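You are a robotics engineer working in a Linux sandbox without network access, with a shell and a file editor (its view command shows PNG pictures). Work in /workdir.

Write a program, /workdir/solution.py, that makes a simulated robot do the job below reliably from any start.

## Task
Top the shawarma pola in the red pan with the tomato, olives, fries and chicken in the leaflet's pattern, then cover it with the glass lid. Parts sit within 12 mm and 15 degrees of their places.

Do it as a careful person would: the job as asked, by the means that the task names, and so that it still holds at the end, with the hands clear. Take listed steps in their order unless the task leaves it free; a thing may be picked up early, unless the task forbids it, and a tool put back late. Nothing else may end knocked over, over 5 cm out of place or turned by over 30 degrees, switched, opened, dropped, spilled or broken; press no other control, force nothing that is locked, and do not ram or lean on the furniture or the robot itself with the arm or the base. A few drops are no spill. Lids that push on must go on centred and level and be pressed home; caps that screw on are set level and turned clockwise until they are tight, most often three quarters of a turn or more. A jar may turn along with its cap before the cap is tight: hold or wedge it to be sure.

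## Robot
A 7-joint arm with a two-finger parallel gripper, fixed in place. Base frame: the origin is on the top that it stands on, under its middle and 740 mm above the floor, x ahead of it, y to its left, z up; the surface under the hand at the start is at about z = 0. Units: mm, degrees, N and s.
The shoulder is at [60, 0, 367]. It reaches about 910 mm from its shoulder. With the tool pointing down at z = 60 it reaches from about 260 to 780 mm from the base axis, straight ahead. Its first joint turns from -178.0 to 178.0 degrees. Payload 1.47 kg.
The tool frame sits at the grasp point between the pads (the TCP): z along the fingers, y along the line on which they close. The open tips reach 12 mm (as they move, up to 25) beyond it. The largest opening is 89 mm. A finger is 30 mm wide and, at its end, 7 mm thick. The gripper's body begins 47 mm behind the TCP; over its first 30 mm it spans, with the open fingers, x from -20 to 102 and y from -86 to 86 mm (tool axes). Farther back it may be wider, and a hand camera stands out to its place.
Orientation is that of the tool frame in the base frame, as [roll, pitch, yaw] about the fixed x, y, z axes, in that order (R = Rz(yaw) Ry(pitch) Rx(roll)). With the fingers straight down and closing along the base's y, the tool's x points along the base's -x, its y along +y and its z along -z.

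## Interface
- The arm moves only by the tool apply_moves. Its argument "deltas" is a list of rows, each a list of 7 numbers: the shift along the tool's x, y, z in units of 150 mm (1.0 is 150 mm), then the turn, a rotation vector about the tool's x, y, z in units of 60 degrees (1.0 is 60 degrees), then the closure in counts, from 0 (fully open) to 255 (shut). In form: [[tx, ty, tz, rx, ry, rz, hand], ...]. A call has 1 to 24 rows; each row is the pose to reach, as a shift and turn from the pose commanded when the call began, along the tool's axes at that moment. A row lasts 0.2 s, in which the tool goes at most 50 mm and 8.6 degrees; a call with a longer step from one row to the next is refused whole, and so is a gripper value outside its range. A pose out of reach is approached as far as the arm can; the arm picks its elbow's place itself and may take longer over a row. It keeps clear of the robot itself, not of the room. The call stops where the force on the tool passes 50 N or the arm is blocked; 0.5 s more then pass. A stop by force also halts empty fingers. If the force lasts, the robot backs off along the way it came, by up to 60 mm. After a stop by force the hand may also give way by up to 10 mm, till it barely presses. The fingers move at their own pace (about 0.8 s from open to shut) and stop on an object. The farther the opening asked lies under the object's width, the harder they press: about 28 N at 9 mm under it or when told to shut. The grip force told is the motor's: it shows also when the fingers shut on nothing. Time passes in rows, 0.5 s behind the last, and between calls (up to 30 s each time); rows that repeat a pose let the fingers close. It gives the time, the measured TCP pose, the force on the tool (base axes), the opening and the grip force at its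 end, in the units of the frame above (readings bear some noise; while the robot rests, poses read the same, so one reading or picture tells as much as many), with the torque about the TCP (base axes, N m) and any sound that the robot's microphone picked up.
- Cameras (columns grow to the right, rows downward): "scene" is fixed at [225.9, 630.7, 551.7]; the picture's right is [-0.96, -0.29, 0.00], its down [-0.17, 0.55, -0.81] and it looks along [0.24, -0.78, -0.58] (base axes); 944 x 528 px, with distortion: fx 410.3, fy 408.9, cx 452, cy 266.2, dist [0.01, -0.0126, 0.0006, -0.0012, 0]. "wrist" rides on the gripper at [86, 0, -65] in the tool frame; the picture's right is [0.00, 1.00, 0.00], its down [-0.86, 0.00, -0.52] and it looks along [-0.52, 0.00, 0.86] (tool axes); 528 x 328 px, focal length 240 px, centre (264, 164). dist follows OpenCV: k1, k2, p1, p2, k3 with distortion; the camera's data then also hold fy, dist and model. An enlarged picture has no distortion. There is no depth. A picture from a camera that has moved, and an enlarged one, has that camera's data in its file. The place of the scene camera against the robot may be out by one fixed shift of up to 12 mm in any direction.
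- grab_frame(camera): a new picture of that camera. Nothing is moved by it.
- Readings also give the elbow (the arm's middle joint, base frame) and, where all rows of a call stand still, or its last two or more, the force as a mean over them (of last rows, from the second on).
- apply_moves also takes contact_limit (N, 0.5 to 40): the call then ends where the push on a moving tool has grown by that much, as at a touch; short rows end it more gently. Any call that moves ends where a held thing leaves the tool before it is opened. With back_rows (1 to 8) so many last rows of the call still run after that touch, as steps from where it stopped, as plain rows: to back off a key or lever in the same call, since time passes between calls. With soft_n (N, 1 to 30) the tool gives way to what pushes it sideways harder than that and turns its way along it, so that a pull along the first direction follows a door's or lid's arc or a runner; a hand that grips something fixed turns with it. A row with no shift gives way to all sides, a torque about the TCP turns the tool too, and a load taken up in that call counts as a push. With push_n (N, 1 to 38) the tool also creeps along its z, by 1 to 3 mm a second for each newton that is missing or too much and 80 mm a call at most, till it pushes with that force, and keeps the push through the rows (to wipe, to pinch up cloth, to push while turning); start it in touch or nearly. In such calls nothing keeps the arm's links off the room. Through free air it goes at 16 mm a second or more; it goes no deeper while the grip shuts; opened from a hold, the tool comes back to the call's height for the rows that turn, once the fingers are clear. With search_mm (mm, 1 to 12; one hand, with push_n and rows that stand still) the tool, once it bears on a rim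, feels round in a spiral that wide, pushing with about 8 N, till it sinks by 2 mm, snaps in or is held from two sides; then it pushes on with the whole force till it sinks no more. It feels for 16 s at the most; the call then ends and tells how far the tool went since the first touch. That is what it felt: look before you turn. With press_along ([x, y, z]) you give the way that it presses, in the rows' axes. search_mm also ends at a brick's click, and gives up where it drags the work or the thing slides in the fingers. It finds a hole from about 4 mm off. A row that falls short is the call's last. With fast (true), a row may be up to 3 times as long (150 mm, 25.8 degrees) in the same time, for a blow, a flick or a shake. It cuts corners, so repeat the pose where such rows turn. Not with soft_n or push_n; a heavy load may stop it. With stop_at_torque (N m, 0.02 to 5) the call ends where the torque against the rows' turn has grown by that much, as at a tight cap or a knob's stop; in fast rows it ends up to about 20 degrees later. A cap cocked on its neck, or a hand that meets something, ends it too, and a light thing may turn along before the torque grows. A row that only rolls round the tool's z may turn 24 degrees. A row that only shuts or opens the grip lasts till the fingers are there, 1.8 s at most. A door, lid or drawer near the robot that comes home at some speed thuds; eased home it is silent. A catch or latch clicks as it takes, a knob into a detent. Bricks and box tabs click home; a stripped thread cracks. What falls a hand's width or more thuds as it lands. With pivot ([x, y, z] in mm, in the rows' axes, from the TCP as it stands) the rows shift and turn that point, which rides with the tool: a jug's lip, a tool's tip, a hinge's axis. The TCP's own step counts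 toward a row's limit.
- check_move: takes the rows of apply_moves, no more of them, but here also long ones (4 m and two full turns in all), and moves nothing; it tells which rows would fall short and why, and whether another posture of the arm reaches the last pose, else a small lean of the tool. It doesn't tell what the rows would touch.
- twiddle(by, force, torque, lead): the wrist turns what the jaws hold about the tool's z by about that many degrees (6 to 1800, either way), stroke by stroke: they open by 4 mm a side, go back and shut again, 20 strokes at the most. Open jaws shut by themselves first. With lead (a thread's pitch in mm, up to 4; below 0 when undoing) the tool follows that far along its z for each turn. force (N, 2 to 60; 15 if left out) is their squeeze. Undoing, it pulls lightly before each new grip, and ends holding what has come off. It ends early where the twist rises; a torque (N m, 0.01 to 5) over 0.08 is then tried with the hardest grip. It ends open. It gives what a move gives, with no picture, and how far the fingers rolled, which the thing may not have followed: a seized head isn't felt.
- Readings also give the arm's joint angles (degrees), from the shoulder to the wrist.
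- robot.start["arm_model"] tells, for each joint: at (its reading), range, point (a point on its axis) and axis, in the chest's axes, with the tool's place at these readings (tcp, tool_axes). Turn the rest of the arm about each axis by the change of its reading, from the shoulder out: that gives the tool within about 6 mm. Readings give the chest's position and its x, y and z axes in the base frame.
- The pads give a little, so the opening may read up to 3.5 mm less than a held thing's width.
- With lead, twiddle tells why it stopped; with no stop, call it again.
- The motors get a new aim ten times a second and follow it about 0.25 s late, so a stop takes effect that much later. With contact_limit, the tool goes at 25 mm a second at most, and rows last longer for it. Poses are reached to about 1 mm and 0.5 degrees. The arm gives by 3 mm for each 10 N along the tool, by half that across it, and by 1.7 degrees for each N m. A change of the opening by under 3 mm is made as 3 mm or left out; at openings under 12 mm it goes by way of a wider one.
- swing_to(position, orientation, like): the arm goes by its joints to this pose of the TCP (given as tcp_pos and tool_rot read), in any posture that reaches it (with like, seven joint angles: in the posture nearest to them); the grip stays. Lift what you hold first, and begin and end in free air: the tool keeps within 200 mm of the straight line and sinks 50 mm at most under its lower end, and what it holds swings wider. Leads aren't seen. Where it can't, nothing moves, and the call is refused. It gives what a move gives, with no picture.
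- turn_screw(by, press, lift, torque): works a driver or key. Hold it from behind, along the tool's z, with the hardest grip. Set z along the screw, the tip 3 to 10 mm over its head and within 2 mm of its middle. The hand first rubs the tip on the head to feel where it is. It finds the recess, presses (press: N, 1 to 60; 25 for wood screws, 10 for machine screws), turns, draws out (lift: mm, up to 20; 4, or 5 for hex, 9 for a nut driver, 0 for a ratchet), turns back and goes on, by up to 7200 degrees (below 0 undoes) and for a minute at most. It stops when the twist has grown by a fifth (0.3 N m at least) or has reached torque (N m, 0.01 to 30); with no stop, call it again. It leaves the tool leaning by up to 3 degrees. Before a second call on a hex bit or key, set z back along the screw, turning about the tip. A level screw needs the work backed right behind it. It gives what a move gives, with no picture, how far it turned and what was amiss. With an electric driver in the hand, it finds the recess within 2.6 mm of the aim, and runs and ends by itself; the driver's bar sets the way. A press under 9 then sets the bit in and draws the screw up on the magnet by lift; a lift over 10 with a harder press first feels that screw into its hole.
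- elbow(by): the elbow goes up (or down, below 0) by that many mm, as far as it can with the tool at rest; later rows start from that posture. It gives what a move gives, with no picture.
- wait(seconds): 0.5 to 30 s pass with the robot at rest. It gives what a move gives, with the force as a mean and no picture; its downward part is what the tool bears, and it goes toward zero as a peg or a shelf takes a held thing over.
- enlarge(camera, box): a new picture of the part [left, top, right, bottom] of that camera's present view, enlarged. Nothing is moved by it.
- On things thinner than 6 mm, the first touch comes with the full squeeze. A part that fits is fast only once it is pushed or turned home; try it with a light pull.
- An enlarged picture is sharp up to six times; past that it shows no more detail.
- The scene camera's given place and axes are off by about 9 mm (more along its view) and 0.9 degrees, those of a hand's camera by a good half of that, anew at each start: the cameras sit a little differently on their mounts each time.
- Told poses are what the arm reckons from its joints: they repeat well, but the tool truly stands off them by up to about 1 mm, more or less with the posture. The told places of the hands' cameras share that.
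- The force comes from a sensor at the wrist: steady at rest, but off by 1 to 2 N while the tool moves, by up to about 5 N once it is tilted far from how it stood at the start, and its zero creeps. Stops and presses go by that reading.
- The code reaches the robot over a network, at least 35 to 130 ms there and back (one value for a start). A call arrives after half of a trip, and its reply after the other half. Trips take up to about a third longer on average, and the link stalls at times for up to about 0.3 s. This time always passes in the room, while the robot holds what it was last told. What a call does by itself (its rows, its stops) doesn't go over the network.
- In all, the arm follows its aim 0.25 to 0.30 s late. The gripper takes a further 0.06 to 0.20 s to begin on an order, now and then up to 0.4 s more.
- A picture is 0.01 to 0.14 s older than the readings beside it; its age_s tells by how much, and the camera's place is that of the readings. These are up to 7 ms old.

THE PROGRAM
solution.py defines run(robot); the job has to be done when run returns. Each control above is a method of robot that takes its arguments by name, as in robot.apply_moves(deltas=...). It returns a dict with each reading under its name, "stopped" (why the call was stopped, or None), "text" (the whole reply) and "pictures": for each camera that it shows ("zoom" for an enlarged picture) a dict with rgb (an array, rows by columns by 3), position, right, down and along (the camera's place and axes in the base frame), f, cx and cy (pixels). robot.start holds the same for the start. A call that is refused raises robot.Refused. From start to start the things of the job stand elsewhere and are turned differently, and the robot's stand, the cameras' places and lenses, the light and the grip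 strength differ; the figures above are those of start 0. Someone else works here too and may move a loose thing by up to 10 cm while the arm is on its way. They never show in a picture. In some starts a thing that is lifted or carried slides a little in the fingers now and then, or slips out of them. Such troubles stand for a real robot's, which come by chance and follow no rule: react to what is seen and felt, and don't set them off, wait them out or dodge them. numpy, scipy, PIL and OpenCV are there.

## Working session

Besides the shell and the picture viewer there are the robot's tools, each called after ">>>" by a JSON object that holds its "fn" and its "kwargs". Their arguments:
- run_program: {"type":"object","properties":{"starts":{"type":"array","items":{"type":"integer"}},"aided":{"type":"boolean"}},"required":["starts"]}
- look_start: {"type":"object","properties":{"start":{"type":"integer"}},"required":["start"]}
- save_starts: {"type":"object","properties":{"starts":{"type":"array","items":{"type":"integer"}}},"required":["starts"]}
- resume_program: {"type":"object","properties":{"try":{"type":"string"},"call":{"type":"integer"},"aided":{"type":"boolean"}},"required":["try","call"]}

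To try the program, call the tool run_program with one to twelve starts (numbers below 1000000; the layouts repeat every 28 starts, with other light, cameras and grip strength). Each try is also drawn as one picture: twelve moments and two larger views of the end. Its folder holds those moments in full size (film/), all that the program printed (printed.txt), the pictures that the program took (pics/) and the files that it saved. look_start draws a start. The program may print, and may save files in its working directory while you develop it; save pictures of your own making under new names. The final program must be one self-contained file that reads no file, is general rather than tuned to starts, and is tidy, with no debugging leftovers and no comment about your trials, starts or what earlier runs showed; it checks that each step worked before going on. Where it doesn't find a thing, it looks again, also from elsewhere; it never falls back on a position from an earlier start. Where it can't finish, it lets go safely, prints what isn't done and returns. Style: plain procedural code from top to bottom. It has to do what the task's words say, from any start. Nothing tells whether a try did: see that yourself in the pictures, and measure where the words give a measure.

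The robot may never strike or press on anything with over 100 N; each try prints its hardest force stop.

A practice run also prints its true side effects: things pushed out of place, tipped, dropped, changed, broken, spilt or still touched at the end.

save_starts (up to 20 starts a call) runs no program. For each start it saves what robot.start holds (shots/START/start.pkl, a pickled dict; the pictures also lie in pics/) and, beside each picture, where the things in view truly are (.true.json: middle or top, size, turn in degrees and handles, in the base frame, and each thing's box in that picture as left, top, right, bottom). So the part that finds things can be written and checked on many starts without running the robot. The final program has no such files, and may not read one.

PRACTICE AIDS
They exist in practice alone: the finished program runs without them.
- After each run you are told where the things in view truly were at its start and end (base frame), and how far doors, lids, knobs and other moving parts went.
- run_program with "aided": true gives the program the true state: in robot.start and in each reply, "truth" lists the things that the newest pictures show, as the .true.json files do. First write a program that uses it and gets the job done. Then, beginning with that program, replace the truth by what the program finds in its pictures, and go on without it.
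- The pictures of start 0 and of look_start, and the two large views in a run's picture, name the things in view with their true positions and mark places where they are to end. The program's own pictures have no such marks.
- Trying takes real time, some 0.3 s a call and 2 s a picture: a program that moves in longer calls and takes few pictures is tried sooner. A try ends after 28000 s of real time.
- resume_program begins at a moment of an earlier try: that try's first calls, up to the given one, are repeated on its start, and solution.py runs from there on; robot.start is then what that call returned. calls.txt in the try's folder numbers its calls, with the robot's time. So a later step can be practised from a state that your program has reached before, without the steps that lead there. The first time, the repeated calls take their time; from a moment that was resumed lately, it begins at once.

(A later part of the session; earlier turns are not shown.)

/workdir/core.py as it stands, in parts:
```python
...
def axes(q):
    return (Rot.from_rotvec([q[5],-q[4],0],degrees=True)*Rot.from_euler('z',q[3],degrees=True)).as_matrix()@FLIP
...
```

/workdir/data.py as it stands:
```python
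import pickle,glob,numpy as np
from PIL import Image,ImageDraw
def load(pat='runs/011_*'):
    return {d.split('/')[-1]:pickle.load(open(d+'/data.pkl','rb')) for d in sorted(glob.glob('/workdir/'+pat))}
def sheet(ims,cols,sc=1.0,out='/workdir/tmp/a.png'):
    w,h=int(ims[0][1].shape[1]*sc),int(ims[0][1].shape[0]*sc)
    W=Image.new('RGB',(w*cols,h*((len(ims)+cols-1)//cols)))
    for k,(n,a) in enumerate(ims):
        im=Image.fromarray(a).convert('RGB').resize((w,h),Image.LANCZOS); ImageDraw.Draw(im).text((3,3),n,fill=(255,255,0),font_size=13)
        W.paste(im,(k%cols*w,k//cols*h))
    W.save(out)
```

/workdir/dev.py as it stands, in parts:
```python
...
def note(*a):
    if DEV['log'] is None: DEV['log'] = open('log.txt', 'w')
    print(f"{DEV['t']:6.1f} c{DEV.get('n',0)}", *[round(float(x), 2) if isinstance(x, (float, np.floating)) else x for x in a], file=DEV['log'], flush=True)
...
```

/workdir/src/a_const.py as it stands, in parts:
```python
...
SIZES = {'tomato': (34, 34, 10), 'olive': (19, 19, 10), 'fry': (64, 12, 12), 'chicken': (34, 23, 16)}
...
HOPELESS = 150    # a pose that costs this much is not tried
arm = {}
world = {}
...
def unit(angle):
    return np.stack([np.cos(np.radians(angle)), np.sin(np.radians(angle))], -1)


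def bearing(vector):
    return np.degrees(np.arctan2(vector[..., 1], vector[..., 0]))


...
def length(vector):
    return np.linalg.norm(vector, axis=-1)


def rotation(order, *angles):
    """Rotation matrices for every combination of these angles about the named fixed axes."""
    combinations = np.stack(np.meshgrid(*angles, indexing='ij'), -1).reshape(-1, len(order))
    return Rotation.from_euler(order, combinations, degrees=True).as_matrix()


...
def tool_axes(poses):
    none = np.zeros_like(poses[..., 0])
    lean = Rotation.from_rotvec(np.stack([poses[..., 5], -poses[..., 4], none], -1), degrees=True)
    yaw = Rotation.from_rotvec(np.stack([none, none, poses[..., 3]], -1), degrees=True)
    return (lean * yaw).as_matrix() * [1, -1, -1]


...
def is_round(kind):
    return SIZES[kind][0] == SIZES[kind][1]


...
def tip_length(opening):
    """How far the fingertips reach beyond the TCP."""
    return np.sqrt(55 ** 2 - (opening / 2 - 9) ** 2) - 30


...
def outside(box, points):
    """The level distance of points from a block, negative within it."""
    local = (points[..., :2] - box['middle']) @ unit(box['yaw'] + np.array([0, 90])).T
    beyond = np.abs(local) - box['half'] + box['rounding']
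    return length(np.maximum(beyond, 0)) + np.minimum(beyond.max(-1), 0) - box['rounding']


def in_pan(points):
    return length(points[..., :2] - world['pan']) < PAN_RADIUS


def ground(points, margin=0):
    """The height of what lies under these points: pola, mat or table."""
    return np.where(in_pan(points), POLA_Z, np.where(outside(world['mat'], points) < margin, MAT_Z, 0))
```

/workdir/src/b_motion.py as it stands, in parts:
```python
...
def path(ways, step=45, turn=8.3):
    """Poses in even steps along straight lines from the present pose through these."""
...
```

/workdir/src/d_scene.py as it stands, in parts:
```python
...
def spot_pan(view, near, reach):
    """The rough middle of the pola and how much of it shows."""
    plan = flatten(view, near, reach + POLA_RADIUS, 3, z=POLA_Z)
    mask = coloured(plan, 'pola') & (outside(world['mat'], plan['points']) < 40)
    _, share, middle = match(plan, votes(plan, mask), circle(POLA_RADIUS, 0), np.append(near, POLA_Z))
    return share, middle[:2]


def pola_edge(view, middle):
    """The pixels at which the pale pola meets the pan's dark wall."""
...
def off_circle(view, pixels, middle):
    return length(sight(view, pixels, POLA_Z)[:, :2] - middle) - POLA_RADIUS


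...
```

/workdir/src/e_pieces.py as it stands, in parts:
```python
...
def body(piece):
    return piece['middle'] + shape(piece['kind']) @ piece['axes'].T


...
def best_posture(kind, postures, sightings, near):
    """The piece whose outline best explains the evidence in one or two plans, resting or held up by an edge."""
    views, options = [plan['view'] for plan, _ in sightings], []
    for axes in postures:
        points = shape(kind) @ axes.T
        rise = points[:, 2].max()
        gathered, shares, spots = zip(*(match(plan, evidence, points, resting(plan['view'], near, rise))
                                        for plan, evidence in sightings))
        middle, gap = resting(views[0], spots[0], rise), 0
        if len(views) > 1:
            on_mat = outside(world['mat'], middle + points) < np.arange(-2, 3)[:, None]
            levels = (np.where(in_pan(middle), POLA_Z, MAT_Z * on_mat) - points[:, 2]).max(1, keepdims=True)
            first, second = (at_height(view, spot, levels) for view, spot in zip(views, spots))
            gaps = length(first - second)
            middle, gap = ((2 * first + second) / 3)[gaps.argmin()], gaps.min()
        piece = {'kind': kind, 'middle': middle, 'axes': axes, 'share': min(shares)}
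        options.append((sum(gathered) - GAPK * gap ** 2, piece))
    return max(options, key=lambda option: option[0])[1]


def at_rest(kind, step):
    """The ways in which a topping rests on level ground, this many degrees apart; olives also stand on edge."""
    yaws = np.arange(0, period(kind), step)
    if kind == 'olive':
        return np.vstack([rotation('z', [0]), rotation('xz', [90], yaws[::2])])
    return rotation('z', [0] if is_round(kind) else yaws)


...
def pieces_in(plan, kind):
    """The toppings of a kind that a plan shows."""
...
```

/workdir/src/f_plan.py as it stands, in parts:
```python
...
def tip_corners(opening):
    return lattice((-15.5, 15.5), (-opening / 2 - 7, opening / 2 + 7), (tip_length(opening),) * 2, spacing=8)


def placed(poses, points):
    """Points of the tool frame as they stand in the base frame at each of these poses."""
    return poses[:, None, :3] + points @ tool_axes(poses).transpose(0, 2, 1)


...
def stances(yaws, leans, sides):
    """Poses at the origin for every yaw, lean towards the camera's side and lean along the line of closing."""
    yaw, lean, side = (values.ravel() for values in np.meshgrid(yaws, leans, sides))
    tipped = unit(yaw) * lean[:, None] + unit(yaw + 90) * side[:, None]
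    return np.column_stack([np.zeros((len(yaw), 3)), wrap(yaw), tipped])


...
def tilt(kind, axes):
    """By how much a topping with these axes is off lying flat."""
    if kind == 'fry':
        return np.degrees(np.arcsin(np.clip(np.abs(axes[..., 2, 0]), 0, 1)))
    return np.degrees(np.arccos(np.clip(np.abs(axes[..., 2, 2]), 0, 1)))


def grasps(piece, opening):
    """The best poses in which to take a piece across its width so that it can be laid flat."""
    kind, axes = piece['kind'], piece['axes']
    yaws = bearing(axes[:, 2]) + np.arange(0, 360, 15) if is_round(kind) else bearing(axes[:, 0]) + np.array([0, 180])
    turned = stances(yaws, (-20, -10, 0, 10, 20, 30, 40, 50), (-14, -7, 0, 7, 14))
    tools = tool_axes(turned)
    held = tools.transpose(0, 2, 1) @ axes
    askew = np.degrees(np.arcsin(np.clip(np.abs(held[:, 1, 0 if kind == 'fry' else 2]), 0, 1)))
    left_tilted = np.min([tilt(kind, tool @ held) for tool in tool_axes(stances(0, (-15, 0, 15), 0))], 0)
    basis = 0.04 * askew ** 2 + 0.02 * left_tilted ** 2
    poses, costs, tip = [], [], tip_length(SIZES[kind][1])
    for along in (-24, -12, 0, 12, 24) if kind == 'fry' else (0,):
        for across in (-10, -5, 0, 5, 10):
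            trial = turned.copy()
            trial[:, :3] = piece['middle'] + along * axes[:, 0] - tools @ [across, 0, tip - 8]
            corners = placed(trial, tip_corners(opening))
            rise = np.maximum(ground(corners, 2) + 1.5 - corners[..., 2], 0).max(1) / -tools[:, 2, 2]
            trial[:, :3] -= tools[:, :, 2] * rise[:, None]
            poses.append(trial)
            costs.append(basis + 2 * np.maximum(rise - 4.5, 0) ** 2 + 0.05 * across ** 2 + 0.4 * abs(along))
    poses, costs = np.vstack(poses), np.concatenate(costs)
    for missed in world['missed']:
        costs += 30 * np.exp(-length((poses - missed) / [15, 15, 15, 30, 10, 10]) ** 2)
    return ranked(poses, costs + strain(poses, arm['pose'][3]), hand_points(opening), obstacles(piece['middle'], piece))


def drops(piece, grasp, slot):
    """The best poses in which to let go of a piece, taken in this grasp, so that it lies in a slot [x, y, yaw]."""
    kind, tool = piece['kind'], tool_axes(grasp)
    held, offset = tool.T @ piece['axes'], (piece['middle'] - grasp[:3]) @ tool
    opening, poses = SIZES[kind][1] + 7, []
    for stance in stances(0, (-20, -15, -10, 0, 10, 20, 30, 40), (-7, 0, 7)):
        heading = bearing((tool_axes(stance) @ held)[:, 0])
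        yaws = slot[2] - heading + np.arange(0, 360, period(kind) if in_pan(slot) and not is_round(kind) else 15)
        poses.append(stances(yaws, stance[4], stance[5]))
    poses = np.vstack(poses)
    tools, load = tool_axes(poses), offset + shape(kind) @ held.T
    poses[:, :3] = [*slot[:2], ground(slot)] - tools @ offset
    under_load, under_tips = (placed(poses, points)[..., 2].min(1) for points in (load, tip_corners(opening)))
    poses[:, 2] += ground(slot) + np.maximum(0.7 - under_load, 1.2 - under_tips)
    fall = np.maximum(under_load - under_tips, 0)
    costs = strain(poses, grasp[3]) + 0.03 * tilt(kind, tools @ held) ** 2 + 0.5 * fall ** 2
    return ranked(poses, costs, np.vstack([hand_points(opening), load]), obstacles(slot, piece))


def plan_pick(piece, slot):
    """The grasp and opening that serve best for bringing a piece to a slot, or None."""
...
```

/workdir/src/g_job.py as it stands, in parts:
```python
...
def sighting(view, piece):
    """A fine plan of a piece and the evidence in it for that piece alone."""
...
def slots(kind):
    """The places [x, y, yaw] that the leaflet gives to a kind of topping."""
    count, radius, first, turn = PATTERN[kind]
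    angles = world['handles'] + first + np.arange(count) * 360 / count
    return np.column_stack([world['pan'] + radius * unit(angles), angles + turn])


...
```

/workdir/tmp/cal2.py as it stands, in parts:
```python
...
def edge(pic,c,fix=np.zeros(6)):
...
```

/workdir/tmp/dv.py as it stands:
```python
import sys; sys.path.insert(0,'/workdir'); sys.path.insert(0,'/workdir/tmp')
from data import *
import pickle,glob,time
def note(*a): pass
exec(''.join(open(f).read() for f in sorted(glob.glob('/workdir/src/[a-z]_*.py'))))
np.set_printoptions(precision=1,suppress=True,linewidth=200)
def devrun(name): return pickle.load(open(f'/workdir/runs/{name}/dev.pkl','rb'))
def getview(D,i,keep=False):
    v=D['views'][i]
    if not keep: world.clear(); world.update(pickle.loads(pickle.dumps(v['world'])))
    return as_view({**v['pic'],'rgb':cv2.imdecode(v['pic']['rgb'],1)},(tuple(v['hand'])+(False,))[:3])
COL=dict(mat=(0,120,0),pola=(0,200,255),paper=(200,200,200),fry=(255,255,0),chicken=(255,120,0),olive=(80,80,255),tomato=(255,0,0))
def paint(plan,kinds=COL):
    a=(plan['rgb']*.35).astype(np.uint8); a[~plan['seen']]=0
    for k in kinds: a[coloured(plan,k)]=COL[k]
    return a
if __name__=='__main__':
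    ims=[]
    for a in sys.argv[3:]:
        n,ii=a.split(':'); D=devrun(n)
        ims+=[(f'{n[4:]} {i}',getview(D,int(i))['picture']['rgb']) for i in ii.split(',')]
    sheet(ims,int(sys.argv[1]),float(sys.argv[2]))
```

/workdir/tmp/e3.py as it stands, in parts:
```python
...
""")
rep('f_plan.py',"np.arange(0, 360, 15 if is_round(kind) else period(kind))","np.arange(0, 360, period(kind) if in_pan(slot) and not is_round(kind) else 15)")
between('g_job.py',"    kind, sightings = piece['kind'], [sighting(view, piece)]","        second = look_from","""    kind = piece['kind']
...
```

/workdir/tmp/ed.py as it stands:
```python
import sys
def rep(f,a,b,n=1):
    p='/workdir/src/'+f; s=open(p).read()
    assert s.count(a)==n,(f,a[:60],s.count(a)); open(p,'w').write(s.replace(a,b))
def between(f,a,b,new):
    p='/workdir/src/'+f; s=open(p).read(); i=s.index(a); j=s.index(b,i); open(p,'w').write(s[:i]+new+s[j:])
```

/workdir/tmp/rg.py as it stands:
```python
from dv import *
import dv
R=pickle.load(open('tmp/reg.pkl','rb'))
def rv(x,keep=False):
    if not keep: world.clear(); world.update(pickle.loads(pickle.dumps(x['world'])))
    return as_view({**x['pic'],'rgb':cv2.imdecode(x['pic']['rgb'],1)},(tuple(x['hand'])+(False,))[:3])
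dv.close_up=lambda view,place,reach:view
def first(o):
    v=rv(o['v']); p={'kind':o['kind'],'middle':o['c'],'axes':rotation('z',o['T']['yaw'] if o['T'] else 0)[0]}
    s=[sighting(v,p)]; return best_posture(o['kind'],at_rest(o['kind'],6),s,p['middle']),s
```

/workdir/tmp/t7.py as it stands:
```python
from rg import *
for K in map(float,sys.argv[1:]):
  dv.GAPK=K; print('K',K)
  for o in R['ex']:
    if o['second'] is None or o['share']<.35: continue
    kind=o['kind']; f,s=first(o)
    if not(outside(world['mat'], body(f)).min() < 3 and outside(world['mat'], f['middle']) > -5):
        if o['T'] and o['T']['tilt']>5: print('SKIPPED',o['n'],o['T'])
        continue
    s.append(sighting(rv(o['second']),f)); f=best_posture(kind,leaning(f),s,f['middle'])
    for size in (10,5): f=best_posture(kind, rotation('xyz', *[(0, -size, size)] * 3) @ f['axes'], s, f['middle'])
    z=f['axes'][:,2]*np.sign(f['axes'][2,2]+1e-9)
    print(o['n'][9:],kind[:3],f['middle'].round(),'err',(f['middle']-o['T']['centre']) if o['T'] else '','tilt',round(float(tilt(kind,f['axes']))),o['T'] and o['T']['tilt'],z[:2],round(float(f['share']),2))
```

```bash
cd /workdir; cat > tmp/e7.py <<'EOF'
from ed import *
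between('e_pieces.py',"def leaning(","def pieces_in(",'''def over_edge(piece):
    """Whether a piece may be resting on the mat's edge."""
    return outside(world['mat'], body(piece)).min() < 3 and outside(world['mat'], piece['middle']) > -5


def leaning(piece):
    """The ways in which a topping with about this outline may lean: off the mat's edge, or else to any side."""
    kind, ways, slopes = piece['kind'], np.arange(0, 360, 45), range(15, 50, 15)
    if over_edge(piece):
        ways = np.arange(0, 360, 2)
        ways, slopes = [ways[outside(world['mat'], piece['middle'][:2] + 20 * unit(ways)).argmax()]], range(5, 51, 5)
    tips = Rotation.from_rotvec([(*unit(way + 90) * slope, 0) for way in ways for slope in slopes], degrees=True)
    flat = rotation('z', [0] if is_round(kind) else bearing(piece['axes'][:, 0]) + np.arange(-12, 13, 4))
    return np.vstack([at_rest(kind, 3), (tips.as_matrix()[:, None] @ flat).reshape(-1, 3, 3)])


''')
between('g_job.py',"    over_edge = outside","        second = look_from","""    if fit['share'] > 0.25 and (fit['share'] < 0.5 or over_edge(fit)):
""")
between('g_job.py',"            for size in (10, 5):","            note(' two views'","")
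EOF
cd tmp; python3 e7.py; cd ..; sed -i '/for size in (10,5)/d' tmp/t7.py; (python3 tmp/t7.py 0 > tmp/oa.txt &  python3 tmp/t7.py 3 > tmp/ob.txt; wait); paste <(sed 's/  */ /g' tmp/oa.txt) <(sed 's/.*err/err/; s/  */ /g' tmp/ob.txt)
```

```text
K 0.0	K 3.0
13 fry [ 285. -211. 16.] err [ 0.8 -0.6 0. ] tilt 0 0 [0. 0.] 0.8	err [ 0.8 -0.6 0. ] tilt 0 0 [0. 0.] 0.8
13 chi [225. 138. 12.] err [ 2.7 0.9 -2.7] tilt 20 30 [0. 0.3] 0.89	err [ 2.3 1.2 -3.1] tilt 20 30 [0. 0.3] 0.89
2 oli [403. 84. 10.] err [1.9 0.5 0.3] tilt 30 37 [0. 0.5] 0.79	err [ 1.7 0.6 -5. ] tilt 0 37 [0. 0.] 0.82
2 oli [283. 83. 9.] err [ 1.8 -0.1 -0.9] tilt 40 43 [0. 0.6] 0.82	err [ 1.4 -0. -5. ] tilt 0 43 [0. 0.] 0.77
24 fry [ 296. -219. 16.] err [-0.2 1.3 0. ] tilt 4 19 [-0. -0.1] 0.74	err [-0.2 1.3 0. ] tilt 4 19 [-0. -0.1] 0.74
24 chi [342. 135. 12.] err [ 2.4 0.8 -1.4] tilt 30 33 [0. 0.5] 0.68	err [ 2.4 0.8 -1.4] tilt 30 33 [0. 0.5] 0.68
26 fry [ 306. -218. 19.] err [ 0.6 -0.1 4.2] tilt 25 17 [-0. -0.4] 0.74	err [ 0.3 -0.3 1.8] tilt 20 17 [-0. -0.3] 0.73
3 tom [762. 123. 15.] err tilt 5 None [0. 0.1] 0.89	err tilt 0 None [0. 0.] 0.91
3 oli [220. 133. 9.] err [ 0.9 0.4 -0.8] tilt 40 40 [0. 0.6] 0.79	err [ 0.9 0.4 -0.8] tilt 40 40 [0. 0.6] 0.79
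3 chi [292. 122. 18.] err [ 1.9 2.1 -0. ] tilt 5 0 [0. 0.1] 0.76	err [ 1.9 2.1 -0. ] tilt 5 0 [0. 0.1] 0.76
5 oli [322. 134. 10.] err [-0.2 0. 0.5] tilt 90 90 [ 0. -1.] 0.75	err [-0.2 0. 0.5] tilt 90 90 [ 0. -1.] 0.75
6 tom [723. 135. 14.] err tilt 35 None [0. 0.6] 0.93	err tilt 35 None [0. 0.6] 0.93
6 oli [224. 122. 15.] err tilt 5 None [0. 0.1] 0.75	err tilt 5 None [0. 0.1] 0.75
30 oli [401. 84. 14.] err [0.5 0.2 4.4] tilt 5 37 [0. 0.1] 0.78	err [ 0.3 -0. -0.2] tilt 45 37 [0. 0.7] 0.73
30 oli [281. 81. 12.] err [ 0.3 -1.5 1.5] tilt 45 43 [0. 0.7] 0.84	err [ 0.5 -1.7 2. ] tilt 40 43 [0. 0.6] 0.82
33 tom [732. 129. 14.] err tilt 40 None [0. 0.6] 0.91	err tilt 40 None [0. 0.6] 0.91
33 oli [321. 133. 10.] err [-0.6 -0.8 0.5] tilt 90 90 [ 0. -1.] 0.67	err [-0.6 -0.7 0.5] tilt 90 90 [ 0.1 -1. ] 0.66
33 oli [322. 133. 10.] err [-0.4 -1.2 0.5] tilt 90 90 [ 0.1 -1. ] 0.63	err [-0.4 -1.2 0.5] tilt 90 90 [ 0.1 -1. ] 0.63
33 oli [322. 133. 10.] err [ 0.2 -1.3 0.5] tilt 90 90 [ 0.1 -1. ] 0.67	err [-0.4 -1. 0.5] tilt 90 90 [ 0.2 -1. ] 0.67
33 oli [322. 133. 10.] err [-0.2 -1.1 0.5] tilt 90 90 [ 0.1 -1. ] 0.68	err [-0.2 -1.1 0.5] tilt 90 90 [ 0.1 -1. ] 0.68
33 oli [322. 133. 10.] err [-0.3 -1.3 0.5] tilt 90 90 [ 0.1 -1. ] 0.59	err [-0.3 -1.3 0.5] tilt 90 90 [ 0.1 -1. ] 0.59
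33 oli [322. 133. 10.] err [-0.3 -0.8 0.5] tilt 90 90 [ 0. -1.] 0.53	err [-0.3 -1.1 0.5] tilt 90 90 [ 0.1 -1. ] 0.53
37 chi [394. 139. 9.] err [ 2.9 1.4 -2.9] tilt 35 31 [0. 0.6] 0.63	err [2.7 1.4 1.2] tilt 0 31 [0. 0.] 0.6
46 chi [367. 123. 18.] err [-0.1 0.2 -0.2] tilt 0 0 [0. 0.] 0.7	err [-0.1 0.2 -0.2] tilt 0 0 [0. 0.] 0.7
47 oli [389. 135. 5.] err [ 0.2 -0.5 -4. ] tilt 0 35 [0. 0.] 0.82	err [ 0.3 -0.5 -1.5] tilt 20 35 [0. 0.3] 0.8
47 chi [322. 136. 16.] err [ 1.7 -0.6 2. ] tilt 0 24 [0. 0.] 0.59	err [ 1.6 -0.7 1.1] tilt 5 24 [0. 0.1] 0.57
49 fry [ 293. -235. 13.] err [ 0.1 -0.4 -0.4] tilt 10 12 [-0. -0.2] 0.85	err [ 0.1 -0.4 -0.4] tilt 10 12 [-0. -0.2] 0.85
49 chi [372. 129. 13.] err [ 1.6 0.6 -1.6] tilt 15 33 [0. 0.3] 0.79	err [ 1.6 0.6 -1.6] tilt 15 33 [0. 0.3] 0.79
55 tom [756. 123. 15.] err tilt 5 None [0. 0.1] 0.92	err tilt 5 None [0. 0.1] 0.92
55 oli [347. 135. 10.] err [ 0.1 0.6 -0.1] tilt 10 37 [0. 0.2] 0.85	err [ 0.3 0.7 -1.5] tilt 30 37 [0. 0.5] 0.83
55 fry [ 297. -241. 14.] err [ 0.5 -0.5 1.6] tilt 4 10 [-0. -0.1] 0.78	err [ 0.5 -0.5 1.6] tilt 4 10 [-0. -0.1] 0.78
```

```bash
cd /workdir; cat > tmp/e8.py <<'EOF'
from ed import *
rep('e_pieces.py',"GAPK * gap","2 * gap")
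between('f_plan.py',"    poses, costs, tip = [], []","    for missed in world","""    tip, reach = tip_length(opening), opening / 2 + 7
    flanks = [(x, y, tip - up) for x in (-15.5, 15.5) for y in (-reach, reach) for up in (2, 4, 7, 10, 14)]
    points, poses, costs = np.vstack([tip_corners(opening), flanks]), [], []
    for offset in np.arange(-24, 25, 4) if kind == 'fry' else np.arange(-12, 13, 3):
        trial, aside = turned.copy(), axes[:, 0] if kind == 'fry' else tools[:, :, 0]
        trial[:, :3] = piece['middle'] + offset * aside - tools[:, :, 2] * (tip_length(SIZES[kind][1]) - 8)
        corners = placed(trial, points)
        sunk = (ground(corners, 1.5) + 1.5 - corners[..., 2]) / -tools[:, 2, 2:]
        rise = np.where(sunk > 0, sunk + tip - points[:, 2], 0).max(1)
        trial[:, :3] -= tools[:, :, 2] * rise[:, None]
        poses.append(trial)
        costs.append(basis + 2 * np.maximum(rise - 4.5, 0) ** 2 + 0.05 * offset ** 2)
    poses, costs = np.vstack(poses), np.concatenate(costs)
""")
EOF
cd tmp; python3 e8.py; cd ..; cat > tmp/t8.py <<'EOF'
from rg import *
dv.reachable=lambda w:True
for o in R['ex']:
    if o['share']<.35 or in_pan(o['c']) if world.update(o['v']['world']) is None else 0: continue
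    if not (o['second'] or o['c'][1]<-280 or o['c'][0]<170): continue
    if o['n']=='020_start33' and o['i']>40: continue
    kind=o['kind']; f,s=first(o)
    if o['second'] and over_edge(f):
        s.append(sighting(rv(o['second']),f)); f=best_posture(kind,leaning(f),s,f['middle'])
    world['pieces']=[p for p in world['pieces'] if length(p['middle'][:2]-f['middle'][:2])>12 and not in_pan(p['middle'])]; world['missed']=[]
    arm['pose']=o['v']['hand'][0]; C=[]; dv.note=lambda *a:C.append(a); t=time.time(); g=plan_pick(f,slots(kind)[0])
    if g is None: print(o['n'],kind,f['middle'],'NONE'); continue
    w=g[0]; off=(f['middle']-w[:3])@tool_axes(w); d=C[-1][-1]
    print(o['n'][9:],kind[:3],f['middle'].round(),'tilt',round(float(tilt(kind,f['axes']))),'cost',C[-1][1],'yaw/lean',w[3:].round(),'off',round(off[0]),'depth',round(24.8-off[2],1),'left',round(float(tilt(kind,tool_axes(d)@tool_axes(w).T@f['axes']))),round(time.time()-t,1))
EOF
python3 tmp/t8.py | sed 's/  */ /g'
```

```text
1 tom [736. 111. 15.] tilt 0 cost 3.7 yaw/lean [-90. 0. -0.] off 0 depth 5.0 left 0 1.0
1 oli [266. 115. 15.] tilt 0 cost 3.0 yaw/lean [-45. 0. 0.] off 0 depth 3.6 left 0 0.7
1 fry [ 360. -208. 16.] tilt 0 cost 7.8 yaw/lean [30. 0. 0.] off 0 depth 4.4 left 0 0.2
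13 oli [294. 118. 15.] tilt 0 cost 2.1 yaw/lean [-15. 0. 0.] off 0 depth 3.6 left 0 0.5
13 oli [167. 86. 15.] tilt 0 cost 30.6 yaw/lean [ 0. -20. 0.] off 9 depth 1.5 left 5 0.5
13 fry [ 285. -211. 16.] tilt 0 cost 5.1 yaw/lean [-87. 0. 0.] off 0 depth 4.4 left 0 0.2
13 chi [224. 138. 12.] tilt 20 cost 23.2 yaw/lean [-73. -1. -21.] off 0 depth 2.8 left 8 0.4
2 oli [403. 85. 5.] tilt 0 cost 11.1 yaw/lean [90. 0. 0.] off -9 depth 3.6 left 0 0.4
2 oli [282. 83. 5.] tilt 0 cost 11.7 yaw/lean [90. 0. 0.] off -12 depth 3.6 left 0 0.4
24 oli [166. 79. 15.] tilt 0 cost 38.3 yaw/lean [ 0. -20. 0.] off 9 depth 1.5 left 5 0.5
24 fry [ 296. -219. 16.] tilt 4 cost 10.3 yaw/lean [-60. 0. 0.] off 0 depth 4.4 left 4 0.2
24 fry [ 222. -191. 16.] tilt 0 cost 5.7 yaw/lean [-36. 0. 0.] off 0 depth 4.4 left 0 0.2
24 chi [342. 135. 12.] tilt 30 cost 32.0 yaw/lean [ 7. 2. -14.] off -3 depth 2.4 left 9 0.2
26 oli [161. 82. 15.] tilt 0 cost 54.3 yaw/lean [ 0. -20. 0.] off 3 depth -0.7 left 5 0.7
26 fry [ 305. -218. 17.] tilt 20 cost 11.2 yaw/lean [-79. 0. 0.] off 0 depth 5.1 left 10 0.4
3 tom [762. 123. 15.] tilt 0 cost 3.1 yaw/lean [-15. 0. 0.] off 3 depth 5.0 left 0 0.5
3 oli [220. 133. 9.] tilt 40 cost 21.7 yaw/lean [-90. -0. -40.] off -9 depth 4.7 left 0 0.8
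3 oli [162. 82. 15.] tilt 0 cost 50.5 yaw/lean [ 0. -10. 0.] off -6 depth -0.1 left 0 0.7
3 fry [ 245. -282. 6.] tilt 0 cost 67.6 yaw/lean [-90. 7. -10.] off 20 depth -4.0 left 10 0.5
3 chi [292. 122. 18.] tilt 5 cost 14.9 yaw/lean [-16. 0. 0.] off 0 depth 6.9 left 3 0.4
5 oli [322. 134. 10.] tilt 90 cost 99.1 yaw/lean [-90. 0. -40.] off -3 depth 0.0 left 30 0.5
5 oli [215. 120. 15.] tilt 0 cost 9.0 yaw/lean [0. 0. 0.] off -3 depth 3.6 left 0 1.0
5 oli [163. 82. 15.] tilt 0 cost 40.9 yaw/lean [ 0. -20. 0.] off 6 depth 0.4 left 5 0.6
5 fry [ 289. -305. 6.] tilt 0 cost 45.9 yaw/lean [-78. 2. -10.] off 24 depth -2.5 left 10 0.3
6 tom [723. 135. 14.] tilt 35 cost 14.0 yaw/lean [-75. -2. -21.] off 0 depth 5.0 left 4 1.9
6 oli [224. 122. 15.] tilt 5 cost 5.6 yaw/lean [ 0. -0. -7.] off 0 depth 4.1 left 2 0.6
28 oli [162. 83. 15.] tilt 0 cost 49.6 yaw/lean [ 0. -10. 0.] off -6 depth -0.1 left 0 0.9
28 fry [ 291. -327. 6.] tilt 0 cost 5.4 yaw/lean [-54. 0. 0.] off 0 depth 4.4 left 0 0.2
30 oli [401. 84. 10.] tilt 45 cost 22.7 yaw/lean [-90. -0. -40.] off -6 depth 2.9 left 5 0.4
30 oli [281. 81. 12.] tilt 40 cost 18.9 yaw/lean [-90. -0. -20.] off 3 depth 2.4 left 5 1.0
30 fry [ 223. -334. 6.] tilt 0 cost 36.6 yaw/lean [60. 12. -7.] off 0 depth -0.1 left 0 0.3
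32 fry [ 294. -362. 6.] tilt 0 cost 75.8 yaw/lean [174. 10. -1.] off 0 depth 1.7 left 0 0.3
33 tom [732. 129. 14.] tilt 40 cost 21.5 yaw/lean [-120. 2. -24.] off -3 depth 3.4 left 8 2.0
33 oli [321. 133. 10.] tilt 90 cost 78.8 yaw/lean [-84. 5. -50.] off -12 depth 1.9 left 25 0.9
37 fry [ 193. -295. 6.] tilt 0 cost 6.2 yaw/lean [-30. 0. 0.] off 0 depth 4.4 left 0 0.2
37 chi [394. 140. 10.] tilt 40 cost 65.7 yaw/lean [-14. -3. -14.] off 6 depth 2.5 left 20 0.3
46 oli [162. 82. 15.] tilt 0 cost 48.8 yaw/lean [ 0. -20. 0.] off 6 depth 0.4 left 5 0.7
46 chi [367. 123. 18.] tilt 0 cost 21.5 yaw/lean [90. 0. 0.] off 0 depth 6.6 left 7 0.7
47 oli [389. 134. 8.] tilt 20 cost 16.2 yaw/lean [-90. 0. -0.] off 9 depth 6.2 left 10 0.6
47 oli [162. 82. 15.] tilt 0 cost 46.1 yaw/lean [ 0. -20. 0.] off 6 depth 0.4 left 5 0.6
47 fry [ 313. -378. 6.] tilt 0 cost 3.4 yaw/lean [-72. 0. 0.] off 0 depth 4.4 left 0 0.1
47 chi [322. 136. 16.] tilt 0 cost 17.2 yaw/lean [90. 0. 0.] off 0 depth 4.9 left 7 0.4
49 oli [167. 81. 15.] tilt 0 cost 33.5 yaw/lean [ 0. -20. 0.] off 9 depth 1.5 left 5 0.5
49 fry [ 293. -235. 13.] tilt 10 cost 9.1 yaw/lean [-100. 2. 10.] off 0 depth 3.7 left 0 0.3
49 chi [372. 129. 13.] tilt 15 cost 24.6 yaw/lean [-55. -0. -12.] off 0 depth 3.7 left 5 0.7
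51 oli [162. 82. 15.] tilt 0 cost 46.3 yaw/lean [ 0. -20. 0.] off 6 depth 0.4 left 5 0.6
51 fry [ 295. -290. 6.] tilt 0 cost 7.4 yaw/lean [-84. 0. 0.] off 0 depth 4.4 left 0 0.2
55 tom [756. 123. 15.] tilt 5 cost 4.0 yaw/lean [-60. 0. 0.] off 0 depth 5.0 left 5 1.4
55 oli [347. 135. 9.] tilt 35 cost 24.2 yaw/lean [-90. -0. -30.] off -9 depth 2.2 left 5 1.0
55 fry [ 297. -241. 14.] tilt 4 cost 9.1 yaw/lean [-120. 0. -0.] off 0 depth 7.9 left 4 0.6
```

```bash
cd /workdir; cat > tmp/e9.py <<'EOF'
from ed import *
rep('f_plan.py','''def grasps(piece, opening):''','''def toppling(kind, axes):
    """The cost of letting go of a topping that is not level: it has to fall flat by itself."""
    return np.interp(tilt(kind, axes), (0, 5, 10, 20, 42, 60), (0, 0.7, 3, 12, 30, HOPELESS))


def grasps(piece, opening):''')
between('f_plan.py',"    left_tilted = ","    tip, reach =","""    levelled = np.min([toppling(kind, tool @ held) for tool in tool_axes(stances(0, (-20, -10, 0, 15, 30, 45), 0))], 0)
    basis = 0.04 * askew ** 2 + 0.6 * levelled
""")
rep('f_plan.py',"0.03 * tilt(kind, tools @ held) ** 2","toppling(kind, tools @ held)")
rep('f_plan.py',"(-20, -15, -10, 0, 10, 20, 30, 40), (-7, 0, 7)","(-20, -15, -10, 0, 10, 20, 30, 40, 50), (-7, 0, 7)")
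rep('f_plan.py',"0.05 * offset ** 2)","0.05 * offset ** 2\n                     + 2 * max(abs(offset) - (20 if kind == 'fry' else 9), 0) ** 2)")
EOF
cd tmp; python3 e9.py; cd ..; sed -i "s/g=plan_pick(f,slots(kind)\[0\])/g=plan_pick(f,slots(kind)[0]); C2=list(C); plan_pick(f,spare_slot()); sp=C[-1]; C=C2/; s/round(time.time()-t,1))/'| spare',sp[1],sp[3][3:].round(),sp[-1][3:].round())/" tmp/t8.py;  python3 tmp/t8.py | sed 's/  */ /g' | awk '{for(i=1;i<=NF;i++) if($i=="cost") c=$(i+1)} c>19 || /NONE/'
```

```text
13 oli [167. 86. 15.] tilt 0 cost 30.1 yaw/lean [ 0. -20. 0.] off 9 depth 1.5 left 5 | spare 30.7 [ 0. -20. 0.] [ 15. -14. -4.]
13 chi [224. 138. 12.] tilt 20 cost 23.4 yaw/lean [-73. -1. -21.] off 0 depth 2.8 left 8 | spare 10.8 [-73. -1. -21.] [-74. 0. 0.]
2 oli [282. 83. 5.] tilt 0 cost 29.7 yaw/lean [90. 0. 0.] off -12 depth 3.6 left 0 | spare 29.4 [90. 0. 0.] [90. 0. 0.]
24 oli [166. 79. 15.] tilt 0 cost 37.8 yaw/lean [ 0. -20. 0.] off 9 depth 1.5 left 5 | spare 39.4 [ 0. -20. 0.] [ 30. -13. -7.]
24 chi [342. 135. 12.] tilt 30 cost 32.0 yaw/lean [ 7. 2. -14.] off -3 depth 2.4 left 9 | spare 27.5 [ 7. 2. -14.] [-1. 0. 7.]
26 oli [161. 82. 15.] tilt 0 cost 53.7 yaw/lean [ 0. -20. 0.] off 3 depth -0.7 left 5 | spare 54.0 [ 0. -20. 0.] [ 0. -15. 0.]
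3 oli [220. 133. 9.] tilt 40 cost 21.7 yaw/lean [-90. -0. -40.] off -9 depth 4.7 left 0 | spare 21.5 [-90. -0. -40.] [-90. 0. 0.]
3 oli [162. 82. 15.] tilt 0 cost 50.0 yaw/lean [ 0. -10. 0.] off -6 depth -0.1 left 0 | spare 50.1 [ 0. -10. 0.] [ 0. -10. 0.]
3 fry [ 245. -282. 6.] tilt 0 cost 67.5 yaw/lean [-90. 7. -10.] off 20 depth -4.0 left 10 | spare 66.8 [-90. 7. -10.] [-89. 0. 0.]
5 oli [322. 134. 10.] tilt 90 cost 77.1 yaw/lean [ 90. -0. -20.] off -3 depth -0.3 left 20 | spare 77.2 [ 90. -0. -20.] [75. 13. 48.]
5 oli [163. 82. 15.] tilt 0 cost 40.3 yaw/lean [ 0. -20. 0.] off 6 depth 0.4 left 5 | spare 41.8 [ 0. -20. 0.] [ 30. -13. -7.]
5 fry [ 289. -305. 6.] tilt 0 cost 47.7 yaw/lean [-78. 2. -10.] off 20 depth -1.8 left 10 | spare 46.4 [-78. 2. -10.] [-75. 0. 0.]
28 oli [162. 83. 15.] tilt 0 cost 49.1 yaw/lean [ 0. -10. 0.] off -6 depth -0.1 left 0 | spare 49.4 [ 0. -10. 0.] [0. 0. 0.]
30 oli [401. 84. 10.] tilt 45 cost 22.6 yaw/lean [-90. -0. -40.] off -6 depth 2.9 left 5 | spare 22.8 [-90. -0. -40.] [-90. 0. 0.]
30 fry [ 223. -334. 6.] tilt 0 cost 36.6 yaw/lean [60. 12. -7.] off 0 depth -0.1 left 0 | spare 35.5 [60. 12. -7.] [60. 0. 0.]
32 fry [ 294. -362. 6.] tilt 0 cost 75.3 yaw/lean [174. 10. -1.] off 0 depth 1.7 left 0 | spare 75.8 [174. 10. -1.] [105. 3. -10.]
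33 tom [732. 129. 14.] tilt 40 cost 22.0 yaw/lean [-120. 2. -24.] off -3 depth 3.4 left 8 | spare 22.4 [-120. 2. -24.] [-120. 5. 9.]
33 oli [321. 133. 10.] tilt 90 cost 70.8 yaw/lean [-84. 4. -40.] off -6 depth 2.3 left 30 | spare 71.2 [ 96. 2. -20.] [75. 10. 39.]
37 chi [394. 140. 10.] tilt 40 cost 62.4 yaw/lean [-14. -3. -14.] off 6 depth 2.5 left 20 | spare 57.4 [-14. -3. -14.] [-12. -8. 9.]
46 oli [162. 82. 15.] tilt 0 cost 48.3 yaw/lean [ 0. -20. 0.] off 6 depth 0.4 left 5 | spare 48.6 [ 0. -10. 0.] [0. 0. 0.]
46 chi [367. 123. 18.] tilt 0 cost 21.7 yaw/lean [90. 0. 0.] off 0 depth 6.6 left 7 | spare 3.4 [-90. 0. -0.] [-90. 0. -0.]
47 oli [162. 82. 15.] tilt 0 cost 45.6 yaw/lean [ 0. -20. 0.] off 6 depth 0.4 left 5 | spare 45.9 [ 0. -20. 0.] [ 0. -15. 0.]
49 oli [167. 81. 15.] tilt 0 cost 33.0 yaw/lean [ 0. -20. 0.] off 9 depth 1.5 left 5 | spare 33.2 [ 0. -20. 0.] [ 0. -15. 0.]
49 chi [372. 129. 13.] tilt 15 cost 24.7 yaw/lean [-55. -0. -12.] off 0 depth 3.7 left 5 | spare 10.4 [125. -0. -12.] [106. -0. 0.]
51 oli [162. 82. 15.] tilt 0 cost 45.8 yaw/lean [ 0. -20. 0.] off 6 depth 0.4 left 5 | spare 45.9 [ 0. -20. 0.] [ 0. -15. 0.]
55 oli [347. 135. 9.] tilt 35 cost 24.1 yaw/lean [-90. -0. -30.] off -9 depth 2.2 left 5 | spare 24.3 [-90. -0. -30.] [-90. 0. 0.]
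```

```bash
cd /workdir; cat > tmp/ld4.py <<'EOF'
from dv import *
for r in sorted(glob.glob('runs/019_start*')+glob.glob('runs/020_start*')):
    n=r[5:]; L=open(f'{r}/log.txt').read().splitlines(); T=[float(l.split()[0]) for l in L if 'held knob' in l]
    if not T: continue
    D=devrun(n); out=[]
    for i in [i for i,x in enumerate(D['views']) if x['t']>=T[-1]-.1][:3]:
        v=getview(D,i); a=[]
        for d in ((0,0),(8,0),(30,20)):
            c=world['pan']+d; px=pola_edge(v,c); a.append(round(float(np.median(np.abs(off_circle(v,px,c)))),1) if len(px) else None)
        out.append(f"{len(px)}:{a} sh{spot_pan(v,world['pan'],120)[0]:.2f}")
    print(n[9:],*out)
EOF
python3 tmp/ld4.py; python3 - <<'EOF'
import sys; sys.path.insert(0,'/workdir/tmp')
from dv import *
ims=[]
for n in ('020_start28','020_start55'):
    D=devrun(n); k=len(D['views']); ims+=[(f'{n} {i}',getview(D,i)['picture']['rgb']) for i in range(k-3,k)]
sheet(ims,3,.8)
EOF
```

```text
1 72:[7.1, 6.7, 10.3] sh0.32 70:[0.8, 5.4, 6.6] sh0.58 87:[6.4, 6.7, 4.8] sh0.46
13 75:[1.7, 4.7, 9.0] sh0.34 70:[0.4, 5.4, 7.1] sh0.59 88:[7.5, 6.2, 4.0] sh0.51
24 78:[1.6, 5.4, 8.1] sh0.35 72:[0.2, 5.2, 7.6] sh0.65 92:[0.9, 5.2, 5.4] sh0.74
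26 76:[7.1, 7.2, 9.4] sh0.33 71:[1.4, 6.6, 7.4] sh0.61 88:[1.9, 6.9, 5.0] sh0.49
3 76:[1.7, 4.3, 9.7] sh0.36 71:[0.4, 5.2, 6.9] sh0.60 89:[7.2, 7.0, 4.5] sh0.51
6 74:[1.4, 4.4, 10.4] sh0.35 69:[0.7, 5.2, 7.7] sh0.59 84:[1.3, 5.4, 5.5] sh0.71
28 77:[1.3, 5.8, 8.8] sh0.33 71:[0.3, 6.1, 7.7] sh0.57 87:[0.8, 6.3, 5.0] sh0.68
32 77:[0.7, 5.3, 9.5] sh0.35 71:[0.4, 6.3, 6.1] sh0.58 90:[0.9, 6.0, 7.0] sh0.71
37 76:[0.5, 5.0, 7.8] sh0.32 69:[0.3, 4.9, 6.6] sh0.58 75:[0.8, 5.6, 6.7] sh0.50
47 75:[6.5, 6.1, 9.1] sh0.31 71:[0.3, 5.0, 6.8] sh0.59 89:[1.4, 5.8, 5.7] sh0.70
49 75:[6.5, 6.4, 9.5] sh0.29 69:[0.5, 5.1, 7.9] sh0.58 87:[1.2, 5.3, 4.8] sh0.50
51 75:[3.7, 6.4, 10.3] sh0.31 72:[0.7, 5.8, 6.3] sh0.60 88:[1.2, 5.7, 5.8] sh0.44
55 73:[0.7, 5.1, 7.5] sh0.34 71:[0.3, 5.1, 6.4] sh0.60 89:[0.8, 5.4, 5.1] sh0.68
```

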